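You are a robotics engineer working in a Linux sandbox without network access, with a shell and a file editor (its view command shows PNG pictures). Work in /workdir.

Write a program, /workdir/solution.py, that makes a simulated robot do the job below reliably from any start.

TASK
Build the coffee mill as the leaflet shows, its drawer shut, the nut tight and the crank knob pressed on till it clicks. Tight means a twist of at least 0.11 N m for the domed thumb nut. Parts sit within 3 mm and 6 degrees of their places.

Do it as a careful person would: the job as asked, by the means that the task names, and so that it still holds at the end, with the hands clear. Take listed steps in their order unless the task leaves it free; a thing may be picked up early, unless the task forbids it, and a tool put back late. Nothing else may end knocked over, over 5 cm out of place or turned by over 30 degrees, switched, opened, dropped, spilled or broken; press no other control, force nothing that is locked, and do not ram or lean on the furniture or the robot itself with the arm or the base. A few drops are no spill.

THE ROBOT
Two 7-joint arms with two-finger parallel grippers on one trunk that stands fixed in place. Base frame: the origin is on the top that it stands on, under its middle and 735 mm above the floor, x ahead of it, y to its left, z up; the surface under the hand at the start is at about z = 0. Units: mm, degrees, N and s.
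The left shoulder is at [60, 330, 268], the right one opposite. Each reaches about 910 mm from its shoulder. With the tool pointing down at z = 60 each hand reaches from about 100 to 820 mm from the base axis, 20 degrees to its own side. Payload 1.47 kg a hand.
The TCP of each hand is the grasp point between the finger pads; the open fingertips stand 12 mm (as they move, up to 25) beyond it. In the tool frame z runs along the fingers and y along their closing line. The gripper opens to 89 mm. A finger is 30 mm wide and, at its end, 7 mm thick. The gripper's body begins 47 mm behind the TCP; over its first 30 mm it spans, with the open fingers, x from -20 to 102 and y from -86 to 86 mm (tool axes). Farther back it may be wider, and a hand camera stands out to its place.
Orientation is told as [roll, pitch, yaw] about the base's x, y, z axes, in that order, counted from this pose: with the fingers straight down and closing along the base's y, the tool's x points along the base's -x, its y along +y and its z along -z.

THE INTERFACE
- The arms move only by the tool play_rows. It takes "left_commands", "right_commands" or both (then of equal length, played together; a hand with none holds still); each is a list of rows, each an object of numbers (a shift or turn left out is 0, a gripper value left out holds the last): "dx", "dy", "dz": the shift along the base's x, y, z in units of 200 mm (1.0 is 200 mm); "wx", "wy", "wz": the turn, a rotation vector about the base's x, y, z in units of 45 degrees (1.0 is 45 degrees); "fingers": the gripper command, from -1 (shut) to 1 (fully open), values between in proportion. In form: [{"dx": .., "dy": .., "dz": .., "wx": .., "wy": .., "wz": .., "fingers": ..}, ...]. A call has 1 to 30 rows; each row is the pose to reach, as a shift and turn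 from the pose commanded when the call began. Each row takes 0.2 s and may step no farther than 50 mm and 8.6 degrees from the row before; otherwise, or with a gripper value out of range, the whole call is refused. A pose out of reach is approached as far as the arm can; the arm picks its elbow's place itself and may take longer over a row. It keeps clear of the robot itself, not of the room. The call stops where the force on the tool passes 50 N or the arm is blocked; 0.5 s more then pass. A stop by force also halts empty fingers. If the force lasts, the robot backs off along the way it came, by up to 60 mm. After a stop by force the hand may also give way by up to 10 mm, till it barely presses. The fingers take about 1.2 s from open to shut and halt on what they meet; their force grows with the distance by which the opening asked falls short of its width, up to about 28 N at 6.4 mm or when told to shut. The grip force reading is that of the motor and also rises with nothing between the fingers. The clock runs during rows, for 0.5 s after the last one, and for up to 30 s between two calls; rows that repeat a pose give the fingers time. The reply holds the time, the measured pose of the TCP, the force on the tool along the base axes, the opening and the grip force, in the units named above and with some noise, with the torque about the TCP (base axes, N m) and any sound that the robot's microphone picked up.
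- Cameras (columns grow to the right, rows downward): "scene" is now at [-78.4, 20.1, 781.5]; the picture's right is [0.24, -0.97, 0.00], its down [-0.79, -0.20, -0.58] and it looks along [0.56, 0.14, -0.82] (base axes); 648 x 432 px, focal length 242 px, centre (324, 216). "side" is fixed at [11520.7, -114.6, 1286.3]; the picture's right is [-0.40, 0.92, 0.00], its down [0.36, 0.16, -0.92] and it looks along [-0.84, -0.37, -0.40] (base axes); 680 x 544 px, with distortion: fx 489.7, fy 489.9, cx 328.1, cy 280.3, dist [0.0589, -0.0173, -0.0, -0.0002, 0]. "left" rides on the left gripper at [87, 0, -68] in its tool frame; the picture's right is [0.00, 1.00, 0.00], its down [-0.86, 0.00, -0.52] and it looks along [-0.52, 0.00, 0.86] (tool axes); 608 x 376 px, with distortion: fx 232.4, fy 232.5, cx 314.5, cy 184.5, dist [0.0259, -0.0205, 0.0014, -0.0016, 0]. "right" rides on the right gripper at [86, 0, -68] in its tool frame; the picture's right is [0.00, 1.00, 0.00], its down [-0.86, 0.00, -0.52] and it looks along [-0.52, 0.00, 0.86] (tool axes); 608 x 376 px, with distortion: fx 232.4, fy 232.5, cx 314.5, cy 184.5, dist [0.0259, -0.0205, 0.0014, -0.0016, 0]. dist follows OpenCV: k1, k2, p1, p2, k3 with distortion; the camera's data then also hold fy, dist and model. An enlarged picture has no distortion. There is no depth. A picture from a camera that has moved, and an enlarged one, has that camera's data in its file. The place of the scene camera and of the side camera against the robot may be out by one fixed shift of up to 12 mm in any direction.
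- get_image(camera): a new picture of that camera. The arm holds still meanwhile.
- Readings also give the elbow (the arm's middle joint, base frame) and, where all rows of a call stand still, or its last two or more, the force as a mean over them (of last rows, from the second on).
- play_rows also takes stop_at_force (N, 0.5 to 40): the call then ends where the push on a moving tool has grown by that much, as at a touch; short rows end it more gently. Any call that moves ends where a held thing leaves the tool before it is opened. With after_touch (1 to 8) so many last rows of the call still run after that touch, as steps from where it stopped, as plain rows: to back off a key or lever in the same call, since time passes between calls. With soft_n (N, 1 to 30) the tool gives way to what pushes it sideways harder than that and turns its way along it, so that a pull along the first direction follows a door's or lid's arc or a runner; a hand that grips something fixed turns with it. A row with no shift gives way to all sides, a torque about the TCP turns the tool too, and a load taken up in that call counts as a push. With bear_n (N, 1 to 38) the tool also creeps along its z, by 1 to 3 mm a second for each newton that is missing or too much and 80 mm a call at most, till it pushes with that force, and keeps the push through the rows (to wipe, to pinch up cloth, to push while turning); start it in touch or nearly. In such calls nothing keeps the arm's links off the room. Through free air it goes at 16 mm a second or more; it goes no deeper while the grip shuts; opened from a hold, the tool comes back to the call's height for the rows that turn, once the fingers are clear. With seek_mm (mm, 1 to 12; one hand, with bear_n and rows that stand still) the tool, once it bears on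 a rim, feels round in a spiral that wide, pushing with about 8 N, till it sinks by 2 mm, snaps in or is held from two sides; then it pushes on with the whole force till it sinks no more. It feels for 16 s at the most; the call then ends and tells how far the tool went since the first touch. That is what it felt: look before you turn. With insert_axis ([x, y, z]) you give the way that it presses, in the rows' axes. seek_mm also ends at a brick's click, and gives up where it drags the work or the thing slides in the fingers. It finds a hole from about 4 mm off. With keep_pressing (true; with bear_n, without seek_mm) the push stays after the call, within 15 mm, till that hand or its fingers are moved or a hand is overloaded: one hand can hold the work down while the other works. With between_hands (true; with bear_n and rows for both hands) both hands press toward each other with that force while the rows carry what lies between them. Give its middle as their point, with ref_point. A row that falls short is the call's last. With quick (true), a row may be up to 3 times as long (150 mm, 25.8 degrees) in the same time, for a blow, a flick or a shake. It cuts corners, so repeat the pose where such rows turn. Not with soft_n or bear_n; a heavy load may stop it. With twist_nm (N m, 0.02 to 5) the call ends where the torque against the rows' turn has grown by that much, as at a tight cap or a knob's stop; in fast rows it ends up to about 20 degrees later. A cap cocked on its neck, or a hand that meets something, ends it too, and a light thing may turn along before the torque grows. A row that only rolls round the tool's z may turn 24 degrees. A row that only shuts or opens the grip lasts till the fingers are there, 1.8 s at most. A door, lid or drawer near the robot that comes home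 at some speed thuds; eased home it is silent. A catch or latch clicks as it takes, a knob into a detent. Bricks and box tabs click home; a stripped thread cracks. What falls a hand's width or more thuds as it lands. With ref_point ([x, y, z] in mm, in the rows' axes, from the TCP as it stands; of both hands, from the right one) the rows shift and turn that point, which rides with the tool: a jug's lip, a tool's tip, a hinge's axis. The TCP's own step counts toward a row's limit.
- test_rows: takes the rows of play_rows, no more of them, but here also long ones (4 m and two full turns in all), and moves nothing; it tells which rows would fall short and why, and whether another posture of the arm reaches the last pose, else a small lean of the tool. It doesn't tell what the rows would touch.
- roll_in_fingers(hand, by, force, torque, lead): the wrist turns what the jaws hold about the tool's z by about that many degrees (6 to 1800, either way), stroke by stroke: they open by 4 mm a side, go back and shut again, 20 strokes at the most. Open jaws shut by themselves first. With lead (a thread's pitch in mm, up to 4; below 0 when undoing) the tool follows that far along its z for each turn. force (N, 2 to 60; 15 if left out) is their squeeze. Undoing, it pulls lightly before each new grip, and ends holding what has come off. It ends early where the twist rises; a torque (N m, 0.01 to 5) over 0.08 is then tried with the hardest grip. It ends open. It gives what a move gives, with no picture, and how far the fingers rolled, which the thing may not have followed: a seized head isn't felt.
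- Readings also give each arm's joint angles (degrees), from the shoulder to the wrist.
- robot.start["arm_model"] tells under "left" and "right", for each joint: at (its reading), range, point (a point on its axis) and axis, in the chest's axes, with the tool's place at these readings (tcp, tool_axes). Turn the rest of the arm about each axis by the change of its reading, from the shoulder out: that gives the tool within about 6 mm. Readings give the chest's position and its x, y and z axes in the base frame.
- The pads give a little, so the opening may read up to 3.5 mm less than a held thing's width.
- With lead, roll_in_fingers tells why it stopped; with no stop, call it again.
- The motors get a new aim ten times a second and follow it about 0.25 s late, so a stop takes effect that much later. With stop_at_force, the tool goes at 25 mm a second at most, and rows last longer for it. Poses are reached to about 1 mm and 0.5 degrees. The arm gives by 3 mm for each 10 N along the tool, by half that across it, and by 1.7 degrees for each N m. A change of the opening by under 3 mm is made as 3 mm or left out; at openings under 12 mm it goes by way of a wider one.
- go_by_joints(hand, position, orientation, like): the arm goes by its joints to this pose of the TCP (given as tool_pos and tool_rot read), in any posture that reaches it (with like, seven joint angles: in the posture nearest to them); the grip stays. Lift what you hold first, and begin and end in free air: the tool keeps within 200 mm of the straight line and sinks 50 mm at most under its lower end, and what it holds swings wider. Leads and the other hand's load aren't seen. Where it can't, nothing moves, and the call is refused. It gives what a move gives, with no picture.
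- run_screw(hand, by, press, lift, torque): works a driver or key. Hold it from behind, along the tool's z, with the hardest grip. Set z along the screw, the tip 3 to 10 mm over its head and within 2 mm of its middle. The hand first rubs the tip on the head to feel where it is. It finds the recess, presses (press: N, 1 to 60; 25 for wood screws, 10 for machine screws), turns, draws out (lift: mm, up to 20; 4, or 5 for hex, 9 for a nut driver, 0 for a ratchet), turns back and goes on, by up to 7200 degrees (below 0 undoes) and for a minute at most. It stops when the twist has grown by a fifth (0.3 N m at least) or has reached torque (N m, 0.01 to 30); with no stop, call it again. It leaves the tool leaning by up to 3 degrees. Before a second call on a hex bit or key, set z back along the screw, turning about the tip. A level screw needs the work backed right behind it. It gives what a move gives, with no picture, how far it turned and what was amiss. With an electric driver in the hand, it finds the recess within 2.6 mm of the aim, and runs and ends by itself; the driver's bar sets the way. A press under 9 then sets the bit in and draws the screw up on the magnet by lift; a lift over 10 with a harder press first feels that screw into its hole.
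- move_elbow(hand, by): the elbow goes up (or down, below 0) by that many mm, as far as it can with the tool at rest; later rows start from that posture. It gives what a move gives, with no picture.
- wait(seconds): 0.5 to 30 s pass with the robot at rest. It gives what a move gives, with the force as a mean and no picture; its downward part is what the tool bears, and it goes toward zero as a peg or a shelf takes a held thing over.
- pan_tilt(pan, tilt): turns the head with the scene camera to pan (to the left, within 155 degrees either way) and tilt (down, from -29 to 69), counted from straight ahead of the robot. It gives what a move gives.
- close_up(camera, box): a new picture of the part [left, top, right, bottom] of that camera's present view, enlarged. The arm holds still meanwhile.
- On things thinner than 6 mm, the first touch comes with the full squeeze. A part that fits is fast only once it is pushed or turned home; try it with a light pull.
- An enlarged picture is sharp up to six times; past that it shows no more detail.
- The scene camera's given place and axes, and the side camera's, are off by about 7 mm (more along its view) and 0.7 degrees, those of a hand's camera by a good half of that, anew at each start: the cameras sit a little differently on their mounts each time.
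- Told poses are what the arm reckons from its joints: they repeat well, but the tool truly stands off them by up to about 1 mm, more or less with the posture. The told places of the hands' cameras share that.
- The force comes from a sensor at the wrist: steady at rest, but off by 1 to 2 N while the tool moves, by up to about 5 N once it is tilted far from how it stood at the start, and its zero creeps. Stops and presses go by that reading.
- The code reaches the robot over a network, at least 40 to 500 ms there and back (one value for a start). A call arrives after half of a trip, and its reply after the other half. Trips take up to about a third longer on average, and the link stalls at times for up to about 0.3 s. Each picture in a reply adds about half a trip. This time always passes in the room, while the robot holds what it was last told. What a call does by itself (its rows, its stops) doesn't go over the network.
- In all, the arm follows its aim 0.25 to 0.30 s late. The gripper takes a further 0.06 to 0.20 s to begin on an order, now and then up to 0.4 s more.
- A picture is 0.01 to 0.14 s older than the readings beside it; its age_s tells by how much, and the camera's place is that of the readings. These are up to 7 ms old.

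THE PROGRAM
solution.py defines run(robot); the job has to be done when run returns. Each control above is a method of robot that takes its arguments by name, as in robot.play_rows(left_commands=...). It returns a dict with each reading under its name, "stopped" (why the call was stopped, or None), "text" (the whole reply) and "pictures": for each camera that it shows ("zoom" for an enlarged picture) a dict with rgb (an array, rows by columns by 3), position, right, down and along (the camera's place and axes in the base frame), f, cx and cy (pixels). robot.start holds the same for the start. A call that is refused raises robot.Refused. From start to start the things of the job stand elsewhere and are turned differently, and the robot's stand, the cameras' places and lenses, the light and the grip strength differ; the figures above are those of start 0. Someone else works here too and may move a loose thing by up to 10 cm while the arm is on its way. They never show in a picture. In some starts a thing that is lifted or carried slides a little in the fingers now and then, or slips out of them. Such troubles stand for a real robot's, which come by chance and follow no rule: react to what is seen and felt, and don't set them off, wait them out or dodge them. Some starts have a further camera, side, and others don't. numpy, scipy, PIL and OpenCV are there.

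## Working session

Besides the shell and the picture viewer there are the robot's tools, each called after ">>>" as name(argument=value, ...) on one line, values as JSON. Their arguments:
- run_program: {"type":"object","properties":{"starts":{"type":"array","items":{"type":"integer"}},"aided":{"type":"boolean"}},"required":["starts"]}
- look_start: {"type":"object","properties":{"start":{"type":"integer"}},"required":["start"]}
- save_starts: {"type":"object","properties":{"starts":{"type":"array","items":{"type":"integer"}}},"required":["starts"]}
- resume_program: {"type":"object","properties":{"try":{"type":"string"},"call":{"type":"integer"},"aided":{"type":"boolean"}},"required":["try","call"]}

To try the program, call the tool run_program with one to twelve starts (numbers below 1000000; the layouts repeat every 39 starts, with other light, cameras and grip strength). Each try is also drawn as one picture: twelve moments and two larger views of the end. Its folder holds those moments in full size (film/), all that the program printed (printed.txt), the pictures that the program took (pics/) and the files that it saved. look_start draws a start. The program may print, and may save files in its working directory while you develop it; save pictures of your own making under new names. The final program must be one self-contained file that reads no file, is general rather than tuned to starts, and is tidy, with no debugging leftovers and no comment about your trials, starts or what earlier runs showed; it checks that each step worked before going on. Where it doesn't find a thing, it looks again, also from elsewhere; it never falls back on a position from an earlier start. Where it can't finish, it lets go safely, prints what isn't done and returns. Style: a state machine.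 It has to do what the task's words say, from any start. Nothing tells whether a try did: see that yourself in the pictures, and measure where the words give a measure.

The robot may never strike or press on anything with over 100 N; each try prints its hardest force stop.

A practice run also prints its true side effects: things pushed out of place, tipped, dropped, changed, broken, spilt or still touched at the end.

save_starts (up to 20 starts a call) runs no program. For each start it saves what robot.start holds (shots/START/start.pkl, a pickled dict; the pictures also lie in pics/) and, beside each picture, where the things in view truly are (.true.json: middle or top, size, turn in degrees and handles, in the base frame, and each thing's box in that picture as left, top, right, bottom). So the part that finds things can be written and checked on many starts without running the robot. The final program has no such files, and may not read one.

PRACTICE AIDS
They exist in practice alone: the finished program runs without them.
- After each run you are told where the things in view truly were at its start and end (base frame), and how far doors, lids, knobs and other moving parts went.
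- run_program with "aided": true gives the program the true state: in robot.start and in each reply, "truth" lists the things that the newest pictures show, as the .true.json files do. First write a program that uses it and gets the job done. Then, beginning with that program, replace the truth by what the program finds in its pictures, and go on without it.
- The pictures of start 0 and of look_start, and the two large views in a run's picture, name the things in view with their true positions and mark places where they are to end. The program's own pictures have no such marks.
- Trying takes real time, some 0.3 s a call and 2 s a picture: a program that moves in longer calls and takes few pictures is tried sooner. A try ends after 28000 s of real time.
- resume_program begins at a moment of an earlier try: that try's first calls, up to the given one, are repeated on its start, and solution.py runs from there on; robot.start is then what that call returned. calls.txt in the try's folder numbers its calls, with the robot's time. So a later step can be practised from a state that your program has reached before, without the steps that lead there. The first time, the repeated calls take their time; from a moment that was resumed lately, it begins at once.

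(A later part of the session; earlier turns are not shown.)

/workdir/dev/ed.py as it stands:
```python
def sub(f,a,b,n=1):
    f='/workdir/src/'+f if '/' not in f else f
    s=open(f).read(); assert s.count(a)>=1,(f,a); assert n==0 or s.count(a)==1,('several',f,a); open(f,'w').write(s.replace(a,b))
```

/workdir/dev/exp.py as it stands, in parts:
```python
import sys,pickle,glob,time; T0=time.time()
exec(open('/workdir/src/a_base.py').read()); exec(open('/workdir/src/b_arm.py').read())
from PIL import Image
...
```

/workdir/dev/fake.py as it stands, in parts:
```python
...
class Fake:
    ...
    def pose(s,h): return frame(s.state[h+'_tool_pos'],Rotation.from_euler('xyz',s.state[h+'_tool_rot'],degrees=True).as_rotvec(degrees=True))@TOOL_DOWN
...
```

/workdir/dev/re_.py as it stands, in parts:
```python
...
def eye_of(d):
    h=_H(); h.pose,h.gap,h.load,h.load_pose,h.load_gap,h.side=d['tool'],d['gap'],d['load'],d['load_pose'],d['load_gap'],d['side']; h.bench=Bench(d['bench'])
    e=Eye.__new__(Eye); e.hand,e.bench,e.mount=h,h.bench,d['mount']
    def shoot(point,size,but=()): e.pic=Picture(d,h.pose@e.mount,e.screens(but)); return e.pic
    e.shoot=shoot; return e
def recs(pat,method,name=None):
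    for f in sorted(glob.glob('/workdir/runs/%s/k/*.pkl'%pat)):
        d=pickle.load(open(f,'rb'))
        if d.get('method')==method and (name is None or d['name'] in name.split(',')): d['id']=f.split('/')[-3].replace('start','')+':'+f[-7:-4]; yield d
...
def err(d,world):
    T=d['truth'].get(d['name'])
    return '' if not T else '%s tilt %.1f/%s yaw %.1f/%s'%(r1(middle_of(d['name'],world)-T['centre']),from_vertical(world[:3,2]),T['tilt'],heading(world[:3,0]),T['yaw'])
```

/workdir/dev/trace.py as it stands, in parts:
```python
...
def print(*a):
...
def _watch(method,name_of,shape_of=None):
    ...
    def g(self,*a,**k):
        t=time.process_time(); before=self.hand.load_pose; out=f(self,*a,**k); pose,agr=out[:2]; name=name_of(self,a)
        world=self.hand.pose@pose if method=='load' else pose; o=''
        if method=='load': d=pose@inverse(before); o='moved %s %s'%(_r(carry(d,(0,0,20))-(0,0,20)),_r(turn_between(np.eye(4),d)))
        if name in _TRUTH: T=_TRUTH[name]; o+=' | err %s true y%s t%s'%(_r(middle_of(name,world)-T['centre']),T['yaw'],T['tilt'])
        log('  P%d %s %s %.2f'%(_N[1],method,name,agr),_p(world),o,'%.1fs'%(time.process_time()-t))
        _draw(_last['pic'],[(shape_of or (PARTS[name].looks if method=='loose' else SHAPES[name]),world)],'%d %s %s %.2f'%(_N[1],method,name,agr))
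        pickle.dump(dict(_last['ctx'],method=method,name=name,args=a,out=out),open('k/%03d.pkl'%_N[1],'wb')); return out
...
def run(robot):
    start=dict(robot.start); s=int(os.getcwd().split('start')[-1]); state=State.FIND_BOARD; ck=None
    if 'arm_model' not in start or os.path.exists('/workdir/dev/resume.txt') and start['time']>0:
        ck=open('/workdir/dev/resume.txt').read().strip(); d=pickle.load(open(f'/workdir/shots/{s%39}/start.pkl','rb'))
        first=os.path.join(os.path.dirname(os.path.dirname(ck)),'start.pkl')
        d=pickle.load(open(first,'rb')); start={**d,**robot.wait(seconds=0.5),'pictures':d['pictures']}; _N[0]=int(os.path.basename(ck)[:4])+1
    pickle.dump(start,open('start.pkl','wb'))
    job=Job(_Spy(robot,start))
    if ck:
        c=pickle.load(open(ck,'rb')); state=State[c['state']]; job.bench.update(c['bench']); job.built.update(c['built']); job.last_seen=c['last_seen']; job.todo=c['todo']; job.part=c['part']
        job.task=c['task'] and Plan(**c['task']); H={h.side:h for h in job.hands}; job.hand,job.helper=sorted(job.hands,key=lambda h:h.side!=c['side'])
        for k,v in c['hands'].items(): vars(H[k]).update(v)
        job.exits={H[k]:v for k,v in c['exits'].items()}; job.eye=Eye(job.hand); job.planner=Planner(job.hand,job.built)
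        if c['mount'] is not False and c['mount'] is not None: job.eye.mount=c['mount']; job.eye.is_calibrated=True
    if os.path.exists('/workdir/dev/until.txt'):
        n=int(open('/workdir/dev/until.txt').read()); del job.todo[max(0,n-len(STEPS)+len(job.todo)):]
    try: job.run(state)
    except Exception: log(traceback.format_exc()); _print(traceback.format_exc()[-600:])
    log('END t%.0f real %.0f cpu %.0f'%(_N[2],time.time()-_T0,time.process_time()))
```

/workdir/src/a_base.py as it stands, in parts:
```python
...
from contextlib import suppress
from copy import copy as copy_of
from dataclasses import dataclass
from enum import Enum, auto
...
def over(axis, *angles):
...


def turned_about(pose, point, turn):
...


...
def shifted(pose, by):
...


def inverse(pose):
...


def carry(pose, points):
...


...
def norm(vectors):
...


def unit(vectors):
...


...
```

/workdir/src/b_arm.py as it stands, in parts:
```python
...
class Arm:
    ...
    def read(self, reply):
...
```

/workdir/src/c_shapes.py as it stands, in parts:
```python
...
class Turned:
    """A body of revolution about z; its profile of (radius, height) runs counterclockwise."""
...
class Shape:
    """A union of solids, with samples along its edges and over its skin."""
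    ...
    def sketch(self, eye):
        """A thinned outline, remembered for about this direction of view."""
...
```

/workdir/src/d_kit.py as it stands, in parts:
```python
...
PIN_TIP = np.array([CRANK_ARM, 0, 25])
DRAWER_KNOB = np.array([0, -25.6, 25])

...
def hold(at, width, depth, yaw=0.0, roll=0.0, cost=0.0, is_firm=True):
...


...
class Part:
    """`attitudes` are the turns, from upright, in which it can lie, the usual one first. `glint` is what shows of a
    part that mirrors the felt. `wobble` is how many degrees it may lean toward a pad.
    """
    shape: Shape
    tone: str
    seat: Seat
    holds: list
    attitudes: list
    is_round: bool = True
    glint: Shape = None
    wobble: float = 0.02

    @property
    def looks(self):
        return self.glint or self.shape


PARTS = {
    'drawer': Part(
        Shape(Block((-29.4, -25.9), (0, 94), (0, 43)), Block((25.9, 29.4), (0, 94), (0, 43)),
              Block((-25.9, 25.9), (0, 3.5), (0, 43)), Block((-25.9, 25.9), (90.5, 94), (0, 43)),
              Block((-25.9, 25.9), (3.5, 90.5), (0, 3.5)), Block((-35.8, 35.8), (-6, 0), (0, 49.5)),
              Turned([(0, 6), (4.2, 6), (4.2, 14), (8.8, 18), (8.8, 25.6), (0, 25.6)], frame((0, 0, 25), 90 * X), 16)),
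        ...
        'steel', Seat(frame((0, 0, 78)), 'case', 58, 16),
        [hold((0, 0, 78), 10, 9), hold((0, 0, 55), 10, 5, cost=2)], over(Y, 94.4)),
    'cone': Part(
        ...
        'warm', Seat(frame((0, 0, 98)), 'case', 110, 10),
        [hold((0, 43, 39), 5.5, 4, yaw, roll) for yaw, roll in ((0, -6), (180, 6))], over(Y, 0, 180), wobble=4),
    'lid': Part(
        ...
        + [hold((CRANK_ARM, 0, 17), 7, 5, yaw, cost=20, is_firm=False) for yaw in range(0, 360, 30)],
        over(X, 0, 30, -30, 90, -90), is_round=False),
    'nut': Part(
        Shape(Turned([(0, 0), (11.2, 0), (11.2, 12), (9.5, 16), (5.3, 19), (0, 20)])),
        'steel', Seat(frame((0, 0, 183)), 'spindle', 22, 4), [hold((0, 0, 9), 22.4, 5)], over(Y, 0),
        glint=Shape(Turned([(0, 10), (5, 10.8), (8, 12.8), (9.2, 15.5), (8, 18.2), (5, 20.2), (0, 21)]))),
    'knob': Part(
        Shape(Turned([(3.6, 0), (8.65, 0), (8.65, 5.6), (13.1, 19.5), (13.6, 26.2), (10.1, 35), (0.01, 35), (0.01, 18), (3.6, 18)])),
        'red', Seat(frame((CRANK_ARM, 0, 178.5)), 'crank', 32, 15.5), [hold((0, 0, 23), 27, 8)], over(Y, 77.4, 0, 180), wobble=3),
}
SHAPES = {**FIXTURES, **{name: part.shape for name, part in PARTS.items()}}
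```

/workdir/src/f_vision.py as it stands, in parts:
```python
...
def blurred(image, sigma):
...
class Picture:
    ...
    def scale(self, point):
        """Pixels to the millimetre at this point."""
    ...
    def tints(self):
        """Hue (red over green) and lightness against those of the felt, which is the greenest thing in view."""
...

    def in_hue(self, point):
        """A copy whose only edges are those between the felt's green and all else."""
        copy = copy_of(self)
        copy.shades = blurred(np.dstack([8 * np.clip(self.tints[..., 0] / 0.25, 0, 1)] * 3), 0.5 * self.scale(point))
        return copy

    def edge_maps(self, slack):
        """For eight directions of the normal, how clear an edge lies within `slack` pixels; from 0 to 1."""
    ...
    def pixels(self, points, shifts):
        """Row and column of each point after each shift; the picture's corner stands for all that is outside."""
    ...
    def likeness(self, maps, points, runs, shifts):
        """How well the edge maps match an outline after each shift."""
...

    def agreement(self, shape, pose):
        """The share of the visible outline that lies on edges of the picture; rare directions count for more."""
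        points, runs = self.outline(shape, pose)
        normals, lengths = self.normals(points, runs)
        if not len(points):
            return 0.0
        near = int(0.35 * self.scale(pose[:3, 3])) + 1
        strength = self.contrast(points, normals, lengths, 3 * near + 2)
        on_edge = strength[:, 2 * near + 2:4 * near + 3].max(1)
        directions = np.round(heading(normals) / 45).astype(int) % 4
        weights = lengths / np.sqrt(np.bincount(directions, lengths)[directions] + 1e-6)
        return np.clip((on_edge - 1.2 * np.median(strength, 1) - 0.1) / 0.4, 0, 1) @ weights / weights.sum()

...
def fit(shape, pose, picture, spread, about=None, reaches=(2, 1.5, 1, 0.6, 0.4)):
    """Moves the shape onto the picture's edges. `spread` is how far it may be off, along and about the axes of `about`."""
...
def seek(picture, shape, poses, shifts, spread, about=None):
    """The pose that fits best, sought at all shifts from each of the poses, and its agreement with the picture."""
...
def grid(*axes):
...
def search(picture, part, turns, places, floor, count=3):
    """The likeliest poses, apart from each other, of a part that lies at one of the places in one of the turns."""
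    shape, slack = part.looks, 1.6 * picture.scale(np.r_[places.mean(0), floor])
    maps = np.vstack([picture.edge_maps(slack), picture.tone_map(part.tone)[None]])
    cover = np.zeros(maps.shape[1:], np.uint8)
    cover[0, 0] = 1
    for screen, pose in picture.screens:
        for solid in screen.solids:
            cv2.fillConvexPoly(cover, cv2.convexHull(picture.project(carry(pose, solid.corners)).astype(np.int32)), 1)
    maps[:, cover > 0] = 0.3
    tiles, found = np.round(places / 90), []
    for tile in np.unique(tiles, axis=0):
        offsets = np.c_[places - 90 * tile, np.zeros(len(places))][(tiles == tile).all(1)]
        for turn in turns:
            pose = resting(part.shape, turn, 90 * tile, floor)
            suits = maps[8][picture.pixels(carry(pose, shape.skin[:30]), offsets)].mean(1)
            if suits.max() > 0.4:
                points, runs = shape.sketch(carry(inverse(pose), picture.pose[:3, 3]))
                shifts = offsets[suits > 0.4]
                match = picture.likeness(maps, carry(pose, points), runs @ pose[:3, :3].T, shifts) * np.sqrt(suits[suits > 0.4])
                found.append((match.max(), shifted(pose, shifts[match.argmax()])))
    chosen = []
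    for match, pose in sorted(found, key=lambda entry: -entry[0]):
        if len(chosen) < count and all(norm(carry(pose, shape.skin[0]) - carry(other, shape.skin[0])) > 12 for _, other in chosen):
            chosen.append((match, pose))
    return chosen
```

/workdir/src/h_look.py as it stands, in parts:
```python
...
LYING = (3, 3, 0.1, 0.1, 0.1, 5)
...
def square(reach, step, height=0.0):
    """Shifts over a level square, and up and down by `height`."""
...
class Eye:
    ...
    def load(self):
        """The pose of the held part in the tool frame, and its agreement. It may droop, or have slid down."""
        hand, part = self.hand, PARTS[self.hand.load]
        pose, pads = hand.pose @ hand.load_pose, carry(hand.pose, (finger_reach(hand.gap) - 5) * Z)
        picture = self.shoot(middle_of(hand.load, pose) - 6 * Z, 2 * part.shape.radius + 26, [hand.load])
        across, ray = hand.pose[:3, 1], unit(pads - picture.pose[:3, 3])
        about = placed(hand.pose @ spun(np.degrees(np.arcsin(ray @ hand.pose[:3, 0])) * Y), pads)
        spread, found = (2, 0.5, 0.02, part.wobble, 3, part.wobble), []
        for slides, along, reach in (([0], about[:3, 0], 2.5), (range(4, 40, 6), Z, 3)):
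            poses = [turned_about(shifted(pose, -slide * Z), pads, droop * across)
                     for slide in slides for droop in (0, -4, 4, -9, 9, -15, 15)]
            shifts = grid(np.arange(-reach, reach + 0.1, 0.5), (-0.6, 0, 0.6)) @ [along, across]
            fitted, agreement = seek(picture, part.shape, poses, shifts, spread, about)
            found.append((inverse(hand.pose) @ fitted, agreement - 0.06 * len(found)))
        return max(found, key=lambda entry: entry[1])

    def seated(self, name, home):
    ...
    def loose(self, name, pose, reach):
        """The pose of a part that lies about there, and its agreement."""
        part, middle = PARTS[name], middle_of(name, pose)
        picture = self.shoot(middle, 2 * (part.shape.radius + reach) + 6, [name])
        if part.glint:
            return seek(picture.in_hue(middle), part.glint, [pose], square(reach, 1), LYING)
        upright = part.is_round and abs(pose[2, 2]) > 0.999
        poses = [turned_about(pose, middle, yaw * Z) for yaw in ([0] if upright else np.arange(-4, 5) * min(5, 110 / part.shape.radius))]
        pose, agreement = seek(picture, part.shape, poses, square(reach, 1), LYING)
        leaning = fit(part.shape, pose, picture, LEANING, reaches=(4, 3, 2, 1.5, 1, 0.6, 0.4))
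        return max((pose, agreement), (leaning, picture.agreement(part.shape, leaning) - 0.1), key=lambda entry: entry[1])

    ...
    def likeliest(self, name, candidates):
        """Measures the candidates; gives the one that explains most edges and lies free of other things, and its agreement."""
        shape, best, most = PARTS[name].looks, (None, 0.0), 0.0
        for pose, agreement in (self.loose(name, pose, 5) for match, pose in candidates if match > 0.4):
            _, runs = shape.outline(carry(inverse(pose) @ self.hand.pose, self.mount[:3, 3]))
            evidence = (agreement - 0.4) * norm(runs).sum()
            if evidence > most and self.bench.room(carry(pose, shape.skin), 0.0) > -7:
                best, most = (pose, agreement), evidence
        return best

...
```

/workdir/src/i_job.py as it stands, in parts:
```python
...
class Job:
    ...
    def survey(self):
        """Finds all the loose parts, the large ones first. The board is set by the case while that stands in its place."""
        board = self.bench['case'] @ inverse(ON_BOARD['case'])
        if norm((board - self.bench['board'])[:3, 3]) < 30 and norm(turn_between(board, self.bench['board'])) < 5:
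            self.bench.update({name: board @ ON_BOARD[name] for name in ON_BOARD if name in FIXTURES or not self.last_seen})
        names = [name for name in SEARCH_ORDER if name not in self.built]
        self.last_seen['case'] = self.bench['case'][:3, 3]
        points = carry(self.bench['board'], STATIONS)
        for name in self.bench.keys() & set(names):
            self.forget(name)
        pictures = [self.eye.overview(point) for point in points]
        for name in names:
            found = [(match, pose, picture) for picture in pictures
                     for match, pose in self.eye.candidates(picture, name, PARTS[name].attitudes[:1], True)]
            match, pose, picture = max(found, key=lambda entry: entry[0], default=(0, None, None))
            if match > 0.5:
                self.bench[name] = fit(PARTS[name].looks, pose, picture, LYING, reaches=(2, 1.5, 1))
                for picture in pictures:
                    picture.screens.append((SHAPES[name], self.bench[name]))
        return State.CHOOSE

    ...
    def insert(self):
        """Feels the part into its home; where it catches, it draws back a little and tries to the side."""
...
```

```bash
cd /workdir; cat > /tmp/e.py <<'EOF'
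import sys; sys.path.insert(0,'/workdir/dev')
from ed import sub
sub('f_vision.py','''    def in_hue(self, point):
        """A copy whose only edges are those between the felt's green and all else."""
        copy = copy_of(self)
        copy.shades = blurred(np.dstack([8 * np.clip(self.tints[..., 0] / 0.25, 0, 1)] * 3), 0.5 * self.scale(point))
        return copy

''','')
sub('a_base.py',"from copy import copy as copy_of\n","")
sub('f_vision.py','''    def agreement(self, shape, pose):''','''    def mirror_likeness(self, pose, shifts):
        """How well the picture shows the nut's dome after each shift: it is green, like the felt round it, where it
        mirrors the felt, and only there."""
        centre = carry(pose, DOME_CENTRE)
        view = unit(self.pose[:3, 3] - centre)
        side = unit(np.cross(view, X))
        disc = grid(*[np.linspace(-1.35, 1.35, 19)] * 2) @ [side, np.cross(view, side)]
        disc = disc[norm(disc) < 1.36]
        facing = np.sqrt(np.maximum(1 - norm(disc) ** 2, 0))
        rise = 2 * facing * (disc[:, 2] + facing * view[2]) - view[2]
        shines = np.clip(rise / 0.3 + 1.5, 0, 1)
        seen = np.clip((self.tints[..., 0][self.pixels(centre + DOME_RADIUS * disc, shifts)] - 0.15) / 0.12, 0, 1)
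        return 1.1 * seen @ (shines / shines.sum() - (1 - shines) / (1 - shines).sum())

    def agreement(self, shape, pose):''')
sub('f_vision.py',"    shape, slack = part.looks, 1.6","    shape, slack = part.shape, 1.6")
sub('f_vision.py','''            suits = maps[8][picture.pixels(carry(pose, shape.skin[:30]), offsets)].mean(1)
            if suits.max() > 0.4:
                points, runs = shape.sketch(carry(inverse(pose), picture.pose[:3, 3]))
                shifts = offsets[suits > 0.4]
                match = picture.likeness(maps, carry(pose, points), runs @ pose[:3, :3].T, shifts) * np.sqrt(suits[suits > 0.4])
                found.append((match.max(), shifted(pose, shifts[match.argmax()])))
''','''            suits = maps[8][picture.pixels(carry(pose, [shape.middle] if part.is_mirror else shape.skin[:30]), offsets)].mean(1)
            if suits.max() > 0.4:
                points, runs = shape.sketch(carry(inverse(pose), picture.pose[:3, 3]))
                shifts = offsets[suits > 0.4]
                match = picture.mirror_likeness(pose, shifts) if part.is_mirror else (
                    picture.likeness(maps, carry(pose, points), runs @ pose[:3, :3].T, shifts) * np.sqrt(suits[suits > 0.4]))
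                found.append((match.max(), shifted(pose, shifts[match.argmax()])))
''')
sub('h_look.py','''        if part.glint:
            return seek(picture.in_hue(middle), part.glint, [pose], square(reach, 1), LYING)
''','''        if part.is_mirror:
            shifts = square(reach, 0.5)
            match = picture.mirror_likeness(pose, shifts)
            return shifted(pose, shifts[match.argmax()]), match.max()
''')
sub('h_look.py',"shape, best, most = PARTS[name].looks,","shape, best, most = SHAPES[name],")
sub('i_job.py','''                self.bench[name] = fit(PARTS[name].looks, pose, picture, LYING, reaches=(2, 1.5, 1))
''','''                self.bench[name] = pose if PARTS[name].is_mirror else fit(SHAPES[name], pose, picture, LYING, reaches=(2, 1.5, 1))
''')
sub('d_kit.py','''    """`attitudes` are the turns, from upright, in which it can lie, the usual one first. `glint` is what shows of a
    part that mirrors the felt. `wobble` is how many degrees it may lean toward a pad.
    """''','''    """`attitudes` are the turns, from upright, in which it can lie, the usual one first. `droop` and `wobble` are how
    many degrees it usually turns in the fingers: about their closing line, and toward a pad."""''')
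sub('d_kit.py','''    glint: Shape = None
    wobble: float = 0.02

    @property
    def looks(self):
        return self.glint or self.shape
''','''    is_mirror: bool = False
    droop: float = 0.15
    wobble: float = 0.02
''')
sub('d_kit.py''',''', over(Y, 0),
        glint=Shape(Turned([(0, 10), (5, 10.8), (8, 12.8), (9.2, 15.5), (8, 18.2), (5, 20.2), (0, 21)]))),''',''', over(Y, 0), is_mirror=True),''')
sub('d_kit.py',"DRAWER_KNOB = ","DOME_CENTRE, DOME_RADIUS = np.array([0, 0, 9.6]), 11.4\nDRAWER_KNOB = ")
sub('d_kit.py',"over(Y, 0, 180), wobble=4)","over(Y, 0, 180), droop=3, wobble=4)")
sub('d_kit.py',"over(X, 0, 30, -30, 90, -90), is_round=False)","over(X, 0, 30, -30, 90, -90), is_round=False, droop=3)")
sub('d_kit.py',"over(Y, 77.4, 0, 180), wobble=3)","over(Y, 77.4, 0, 180), droop=2, wobble=3)")
sub('d_kit.py',"hold((0, 0, 55), 10, 5, cost=2)], over(Y, 94.4))","hold((0, 0, 55), 10, 5, cost=2)], over(Y, 94.4), droop=1)")
sub('h_look.py','''        spread, found = (2, 0.5, 0.02, part.wobble, 3, part.wobble), []
        for slides, along, reach in (([0], about[:3, 0], 2.5), (range(4, 40, 6), Z, 3)):
            poses = [turned_about(shifted(pose, -slide * Z), pads, droop * across)
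                     for slide in slides for droop in (0, -4, 4, -9, 9, -15, 15)]
            shifts = grid(np.arange(-reach, reach + 0.1, 0.5), (-0.6, 0, 0.6)) @ [along, across]
            fitted, agreement = seek(picture, part.shape, poses, shifts, spread, about)
            found.append((inverse(hand.pose) @ fitted, agreement - 0.06 * len(found)))
        return max(found, key=lambda entry: entry[1])
''','''        droops, found = (0, -4, 4, -9, 9, -15, 15), []
        for slides, turns, along, droop, doubt in (([0], [0], about[:3, 0], part.droop, 0), ([0], droops, about[:3, 0], 3, 0.12 - part.droop / 25),
                                                   (range(4, 40, 6), droops, Z, 3, 0.12)):
            poses = [turned_about(shifted(pose, -slide * Z), pads, turn * across) for slide in slides for turn in turns]
            shifts = grid(np.arange(-3, 3.1, 0.5), (-0.6, 0, 0.6)) @ [along, across]
            fitted, agreement = seek(picture, part.shape, poses, shifts, (2, 0.5, 0.02, part.wobble, droop, part.wobble), about)
            found.append((inverse(hand.pose) @ fitted, agreement - doubt))
        return max(found, key=lambda entry: entry[1])
''')
EOF
python3 /tmp/e.py; sed -i "s/(PARTS\[name\].looks if method=='loose' else SHAPES\[name\])/SHAPES[name]/" dev/trace.py; dev/build.sh; cat > /tmp/t.py <<'EOF'
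exec(open('/workdir/dev/re_.py').read())
for d in recs('03[012]_start*','load'):
    e=eye_of(d); p,a=e.load(); po,ao=d['out']
    print(d['id'],d['name'][:6].ljust(6),'%.2f'%ao,err(d,d['tool']@po).split('yaw')[0].ljust(32),'-> %.2f'%a,err(d,d['tool']@p).split('yaw')[0].ljust(32),'prior',err(d,d['tool']@d['load_pose']).split('yaw')[0])
EOF
python3 /tmp/t.py
```

```text
1902 solution.py
030_0:007 drawer 0.66 [0.4 0.2 0.6] tilt 1.1/0         -> 0.71 [0.4 0.5 0.6] tilt 0.5/0         prior [0.4 0.1 0.1] tilt 0.2/0 
030_0:016 spindl 0.66 [5.5 -2.5 30.9] tilt 10.3/5      -> 0.82 [0.7 -0.5 1.5] tilt 5.1/5        prior [-4.2 0.2 30.6] tilt 0.4/5 
030_0:018 spindl 0.70 [10.6 -4.5 27.6] tilt 0.4/6      -> 0.83 [4.0 -1.9 5.2] tilt 7.9/6        prior [10.4 -4.2 28.1] tilt 0.4/6 
030_0:020 spindl 0.76 [9.7 -3.6 27.9] tilt 0.8/6       -> 0.79 [4.2 -1.4 5.5] tilt 7.7/6        prior [10.7 -3.9 27.7] tilt 0.3/6 
030_0:022 spindl 0.71 [9.1 -3.9 27.6] tilt 0.6/6       -> 0.74 [7.4 -2.8 17.7] tilt 3.7/6       prior [9.8 -4.0 27.7] tilt 0.2/6 
030_0:024 spindl 0.67 [10.2 -3.8 26.8] tilt 0.7/6      -> 0.69 [9.0 -3.4 28.6] tilt 0.3/6       prior [9.9 -3.5 27.3] tilt 0.2/6 
030_0:026 spindl 0.68 [9.5 -4.1 27.0] tilt 0.2/6       -> 0.67 [0.9 -0.8 -3.3] tilt 9.7/6       prior [9.8 -4.3 26.4] tilt 0.1/6 
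030_0:028 spindl 0.69 [9.8 -3.6 27.9] tilt 0.5/7       -> 0.83 [3.3 -1.0 5.3] tilt 7.9/7        prior [9.9 -3.6 27.8] tilt 0.1/7 
030_0:030 spindl 0.72 [9.8 -3.6 27.6] tilt 0.3/6       -> 0.83 [3.7 -1.2 5.0] tilt 7.7/6        prior [10.2 -3.8 27.4] tilt 0.3/6 
030_0:032 spindl 0.72 [10.0 -3.9 27.5] tilt 0.3/7      -> 0.81 [3.5 -1.3 4.2] tilt 7.9/7        prior [10.4 -3.9 27.3] tilt 0.3/7 
030_2:007 settin 0.86 [0.7 -1.5 0.0] tilt 0.1/0        -> 0.86 [1.0 -0.9 0.7] tilt 0.4/0        prior [1.2 -0.4 0.1] tilt 0.2/0 
030_2:009 drawer 0.62 [0.4 -1.1 0.4] tilt 2.5/0        -> 0.66 [0.7 -1.1 1.1] tilt 0.8/0        prior [0.6 -0.4 0.1] tilt 0.1/0 
030_2:011 drawer 0.63 [0.5 -0.5 0.9] tilt 0.3/2        -> 0.68 [0.5 -0.6 1.1] tilt 0.1/2        prior [0.5 -0.4 0.9] tilt 0.1/2 
030_2:013 drawer 0.65 [0.7 -1.0 1.1] tilt 1.4/2        -> 0.68 [0.6 -1.1 1.1] tilt 0.2/2        prior [0.6 -0.9 0.9] tilt 0.2/2 
030_5:007 drawer 0.59 [-0.2 -0.0 0.3] tilt 1.4/0       -> 0.62 [-0.2 -0.4 0.3] tilt 0.4/0       prior [0.2 -0.2 0.1] tilt 0.1/0 
030_5:016 spindl 0.88 [-0.6 0.5 -0.2] tilt 1.3/0       -> 0.83 [-0.0 0.6 0.3] tilt 0.8/0        prior [0.2 0.6 -0.3] tilt 0.0/0 
030_5:021 cone   1.00 [-0.6 0.2 0.7] tilt 0.4/0        -> 0.99 [-0.6 0.2 0.8] tilt 0.1/0        prior [-0.3 0.1 0.7] tilt 0.2/0 
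030_5:027 ring b 0.92 [0.4 -0.3 3.0] tilt 2.7/0        -> 0.81 [-0.1 -0.2 3.4] tilt 0.4/0       prior [-0.2 -0.1 3.4] tilt 0.1/0 
031_0:013 drawer 0.67 [0.1 0.0 -8.8] tilt 169.8/5      -> 0.61 [0.5 0.0 -5.5] tilt 174.1/5      prior [-0.5 -0.1 -2.1] tilt 179.9/5 
031_1:007 drawer 0.57 [0.4 0.8 0.9] tilt 2.1/0         -> 0.52 [1.1 0.9 0.9] tilt 0.2/0         prior [0.7 1.1 1.0] tilt 0.2/0 
031_1:018 spindl 0.83 [0.5 0.3 0.1] tilt 0.5/0         -> 0.83 [0.3 0.4 0.7] tilt 1.0/0         prior [0.8 0.2 -0.2] tilt 0.1/0 
031_1:023 cone   0.98 [0.5 0.8 -1.4] tilt 1.2/0        -> 0.97 [0.5 1.0 -1.2] tilt 0.6/0        prior [0.3 0.7 -1.2] tilt 0.1/0 
031_1:029 ring b 0.87 [0.9 1.2 0.5] tilt 0.7/0         -> 0.87 [0.8 1.4 0.2] tilt 0.3/0         prior [0.7 1.4 0.2] tilt 0.2/0 
031_1:034 hopper 0.94 [0.0 0.9 0.8] tilt 2.7/3         -> 0.94 [0.0 0.9 0.8] tilt 2.7/3         prior [0.9 -0.3 -1.1] tilt 0.1/3 
031_1:039 lid    0.94 [1.4 0.5 1.8] tilt 0.9/0         -> 0.94 [1.0 0.5 1.4] tilt 0.4/0         prior [1.4 0.3 0.7] tilt 0.1/0 
031_1:045 settin 0.88 [0.3 0.9 0.7] tilt 0.1/1         -> 0.88 [0.2 1.0 0.4] tilt 0.2/1         prior [0.6 0.2 0.2] tilt 0.3/1 
031_1:051 crank  0.99 [-1.0 0.1 -3.6] tilt 2.6/5       -> 0.91 [-1.1 0.0 -3.7] tilt 3.3/5       prior [-0.3 -0.2 -4.7] tilt 0.1/5 
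031_2:007 settin 0.86 [1.3 -1.3 1.0] tilt 0.2/0        -> 0.87 [1.3 -1.4 0.9] tilt 0.2/0        prior [1.5 -0.6 0.1] tilt 0.1/0 
031_2:009 drawer 0.64 [1.4 -0.8 0.3] tilt 0.9/0        -> 0.67 [1.5 -1.2 0.3] tilt 0.3/0        prior [1.2 -0.8 -0.2] tilt 0.4/0 
031_2:022 drawer 0.86 [-0.6 -1.1 -0.0] tilt 171.9/7    -> 0.66 [-0.9 -1.1 -1.6] tilt 168.5/7    prior [1.3 -1.0 0.6] tilt 179.2/7 
031_2:024 drawer 0.65 [-3.4 2.3 -6.2] tilt 161.2/13    -> 0.36 [-3.4 2.2 -6.2] tilt 161.1/13    prior [-2.3 0.5 -4.2] tilt 174.7/13 
031_5:007 drawer 0.53 [-0.3 0.6 0.3] tilt 1.3/0        -> 0.60 [-0.6 0.4 0.0] tilt 0.6/0        prior [-0.4 0.4 -0.1] tilt 0.2/0 
031_5:018 spindl 0.87 [-0.4 0.6 0.4] tilt 0.6/0        -> 0.87 [-0.4 0.5 0.1] tilt 0.5/0        prior [0.1 0.6 -0.6] tilt 0.3/0 
031_5:023 cone   0.99 [0.1 0.4 0.5] tilt 0.2/0         -> 0.99 [0.1 0.4 0.4] tilt 0.1/0         prior [-0.0 0.6 0.3] tilt 0.2/0 
032_0:007 drawer 0.69 [-0.3 -0.2 0.6] tilt 0.7/0       -> 0.70 [-0.3 0.0 0.3] tilt 0.4/0        prior [-0.4 -0.2 -0.1] tilt 0.2/0 
032_0:016 spindl 0.88 [-0.1 -0.8 0.8] tilt 0.7/0       -> 0.88 [-0.1 -0.8 0.7] tilt 0.7/0       prior [0.5 -1.0 -0.2] tilt 0.3/0 
032_0:021 cone   0.98 [-0.1 0.3 1.0] tilt 0.4/0        -> 0.99 [-0.1 0.5 0.7] tilt 0.3/0        prior [0.1 0.1 0.5] tilt 0.4/0 
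032_0:027 ring b 0.84 [-0.8 -0.2 0.2] tilt 0.7/0       -> 0.83 [-0.8 -0.2 0.2] tilt 0.2/0       prior [-0.7 -0.2 0.1] tilt 0.3/0 
032_0:032 hopper 0.90 [0.0 -0.0 -0.1] tilt 1.7/2       -> 0.90 [0.0 -0.0 -0.1] tilt 1.8/2       prior [1.3 0.4 -0.8] tilt 0.1/2 
032_0:037 lid    0.98 [-0.0 -0.4 1.5] tilt 0.4/0       -> 0.99 [-0.1 -0.4 1.4] tilt 0.2/0       prior [0.2 -0.5 0.9] tilt 0.2/0 
032_0:043 settin 0.92 [-0.4 -0.3 0.8] tilt 0.0/0       -> 0.93 [-0.5 -0.2 0.6] tilt 0.2/0       prior [-0.2 -0.8 0.5] tilt 0.1/0 
032_0:049 crank  0.96 [0.3 -0.8 -0.0] tilt 0.3/0       -> 0.96 [-0.0 -0.8 -0.2] tilt 0.3/0      prior [0.1 -0.8 -0.4] tilt 0.1/0 
032_1:018 drawer 0.52 [0.9 2.0 2.4] tilt 0.6/0         -> 0.52 [0.9 2.0 1.9] tilt 0.2/0         prior [0.8 1.4 1.9] tilt 0.3/0 
032_1:020 drawer 0.52 [0.6 1.7 1.9] tilt 0.1/1         -> 0.52 [0.6 1.7 1.7] tilt 0.2/1         prior [0.6 1.7 1.7] tilt 0.2/1 
032_1:031 spindl 0.86 [-0.2 0.6 0.8] tilt 0.7/0        -> 0.86 [-0.1 0.5 0.9] tilt 0.7/0        prior [0.2 0.4 0.3] tilt 0.0/0 
032_1:036 cone   0.99 [0.3 1.3 -0.1] tilt 0.7/0        -> 0.97 [0.3 1.5 -0.2] tilt 0.8/0        prior [0.2 1.1 -0.3] tilt 0.2/0 
032_1:042 ring b 0.88 [0.8 1.2 0.6] tilt 0.5/0         -> 0.87 [0.7 1.3 0.3] tilt 0.3/0         prior [0.8 0.9 0.1] tilt 0.2/0 
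032_1:047 hopper 0.92 [1.0 0.7 0.7] tilt 1.9/2         -> 0.92 [1.0 0.7 0.7] tilt 1.9/2         prior [2.0 -0.6 -1.1] tilt 0.4/2 
032_1:052 lid    0.96 [-0.0 0.7 1.4] tilt 0.5/0        -> 0.96 [-0.1 0.7 1.3] tilt 0.3/0        prior [0.1 0.7 1.0] tilt 0.1/0 
032_1:058 settin 0.90 [0.2 0.8 0.5] tilt 1.0/1         -> 0.89 [0.2 0.8 0.3] tilt 0.1/1         prior [0.5 0.2 0.1] tilt 0.1/1 
032_1:064 crank  0.96 [1.2 0.4 1.7] tilt 0.3/1         -> 0.96 [1.2 0.4 1.7] tilt 0.3/1         prior [1.0 0.4 1.8] tilt 0.2/1 
032_1:138 nut    0.72 [3.1 0.3 9.8] tilt 5.4/37        -> 0.74 [3.1 0.2 9.6] tilt 0.1/37        prior [4.1 -0.7 8.4] tilt 0.1/37 
032_1:141 nut    0.82 [4.1 0.2 9.4] tilt 0.2/41        -> 0.82 [4.1 0.2 9.5] tilt 0.2/41        prior [4.1 0.3 9.5] tilt 0.2/41 
032_1:144 nut    0.81 [4.3 -0.0 10.2] tilt 2.6/41      -> 0.80 [4.0 -0.1 10.1] tilt 0.1/41      prior [4.1 -0.0 10.0] tilt 0.2/41 
032_1:148 nut    0.59 [7.3 -2.3 1.2] tilt 20.5/0       -> 0.47 [7.0 -2.5 1.6] tilt 0.1/0        prior [9.5 -2.1 -0.6] tilt 0.1/0 
032_2:019 drawer 0.67 [1.5 -1.0 0.6] tilt 0.8/0        -> 0.67 [1.6 -1.3 0.3] tilt 0.5/0        prior [1.2 -1.0 -0.1] tilt 0.1/0 
032_2:021 drawer 0.69 [0.9 -0.8 1.1] tilt 0.2/1        -> 0.69 [1.0 -0.8 1.0] tilt 0.2/1        prior [1.3 -0.7 0.9] tilt 0.3/1 
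032_2:023 drawer 0.68 [0.5 -0.5 1.6] tilt 0.4/1        -> 0.69 [0.5 -0.8 1.4] tilt 0.2/1        prior [0.4 -0.7 1.4] tilt 0.2/1 
032_2:026 drawer 0.60 [1.0 -0.4 1.3] tilt 0.4/0        -> 0.61 [0.9 -0.5 1.0] tilt 0.0/0        prior [1.0 -0.7 1.1] tilt 0.1/0 
032_2:035 spindl 0.89 [1.3 -0.3 1.2] tilt 0.3/0        -> 0.89 [1.2 -0.4 1.1] tilt 0.3/0        prior [2.1 -0.1 -0.0] tilt 0.4/0 
032_2:040 cone   0.95 [0.7 -1.1 0.7] tilt 0.3/1        -> 0.95 [0.7 -1.0 0.8] tilt 0.4/1        prior [0.5 -0.6 0.7] tilt 0.4/1 
032_2:046 ring b 0.94 [0.5 0.1 1.8] tilt 3.0/0         -> 0.83 [-0.1 0.4 1.4] tilt 0.3/0        prior [0.7 0.1 1.3] tilt 0.2/0 
032_2:051 hopper 0.91 [0.6 -1.0 1.2] tilt 2.7/2        -> 0.91 [0.6 -1.0 1.2] tilt 2.7/2        prior [1.0 0.7 1.1] tilt 0.3/2 
032_2:053 hopper 0.91 [1.1 -0.5 0.5] tilt 3.4/3        -> 0.92 [1.2 -0.6 0.6] tilt 3.4/3        prior [-0.0 -2.0 0.1] tilt 0.2/3 
032_2:058 lid    0.88 [0.8 -1.0 1.5] tilt 0.2/0        -> 0.82 [0.9 -1.0 2.1] tilt 0.2/0        prior [1.4 0.2 3.9] tilt 0.3/0 
032_2:064 settin 0.88 [1.0 -2.1 0.9] tilt 0.2/0        -> 0.87 [1.1 -2.0 1.0] tilt 0.1/0        prior [1.1 -1.3 0.3] tilt 0.2/0 
032_2:070 crank  0.86 [0.8 -0.2 0.1] tilt 0.4/0        -> 0.86 [0.4 -0.3 -0.6] tilt 1.6/0       prior [2.4 -0.7 0.2] tilt 0.1/0 
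032_5:007 drawer 0.61 [-0.4 0.0 0.3] tilt 0.7/0        -> 0.61 [-0.5 -0.1 0.2] tilt 0.3/0       prior [-0.2 -0.0 0.1] tilt 0.1/0 
032_5:009 drawer 0.63 [-0.3 -0.7 -0.9] tilt 3.4/3      -> 0.57 [-0.3 -0.7 -0.9] tilt 3.4/3      prior [0.1 -0.3 5.2] tilt 0.2/3 
032_5:018 spindl 0.88 [-0.1 0.5 0.7] tilt 0.4/0        -> 0.88 [-0.1 0.5 0.7] tilt 0.4/0        prior [0.6 0.6 -0.1] tilt 0.1/0 
032_5:023 cone   0.89 [-0.3 0.3 -0.2] tilt 0.5/0       -> 0.89 [-0.3 0.3 -0.3] tilt 0.4/0       prior [0.2 -0.1 -0.3] tilt 0.4/0 
032_5:029 ring b 0.92 [0.2 -0.2 0.0] tilt 2.0/0        -> 0.81 [0.0 -0.7 -0.2] tilt 0.3/0       prior [0.2 -0.1 -0.3] tilt 0.4/0 
032_5:034 hopper 0.92 [0.1 -0.5 0.6] tilt 1.3/1        -> 0.90 [0.0 -0.5 0.5] tilt 1.3/1        prior [0.3 1.0 -0.0] tilt 0.3/1 
032_5:047 lid    0.97 [-0.8 -0.2 0.2] tilt 0.4/0       -> 0.97 [-0.8 -0.2 0.4] tilt 0.1/0       prior [-0.8 -0.1 0.5] tilt 0.2/0 
032_5:053 settin 0.87 [-0.1 -1.1 -0.3] tilt 0.4/0      -> 0.87 [-0.1 -1.0 -0.2] tilt 0.1/0      prior [0.0 -0.8 -0.5] tilt 0.0/0 
032_5:059 crank  0.95 [0.2 0.2 0.1] tilt 0.1/0         -> 0.95 [0.2 0.2 -0.2] tilt 0.3/0        prior [0.8 0.4 -0.5] tilt 0.0/0 
032_5:065 nut    0.93 [-0.2 0.0 0.8] tilt 2.8/0        -> 0.92 [-0.0 0.3 0.3] tilt 0.1/0        prior [-1.1 -1.7 0.8] tilt 0.1/0 
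```

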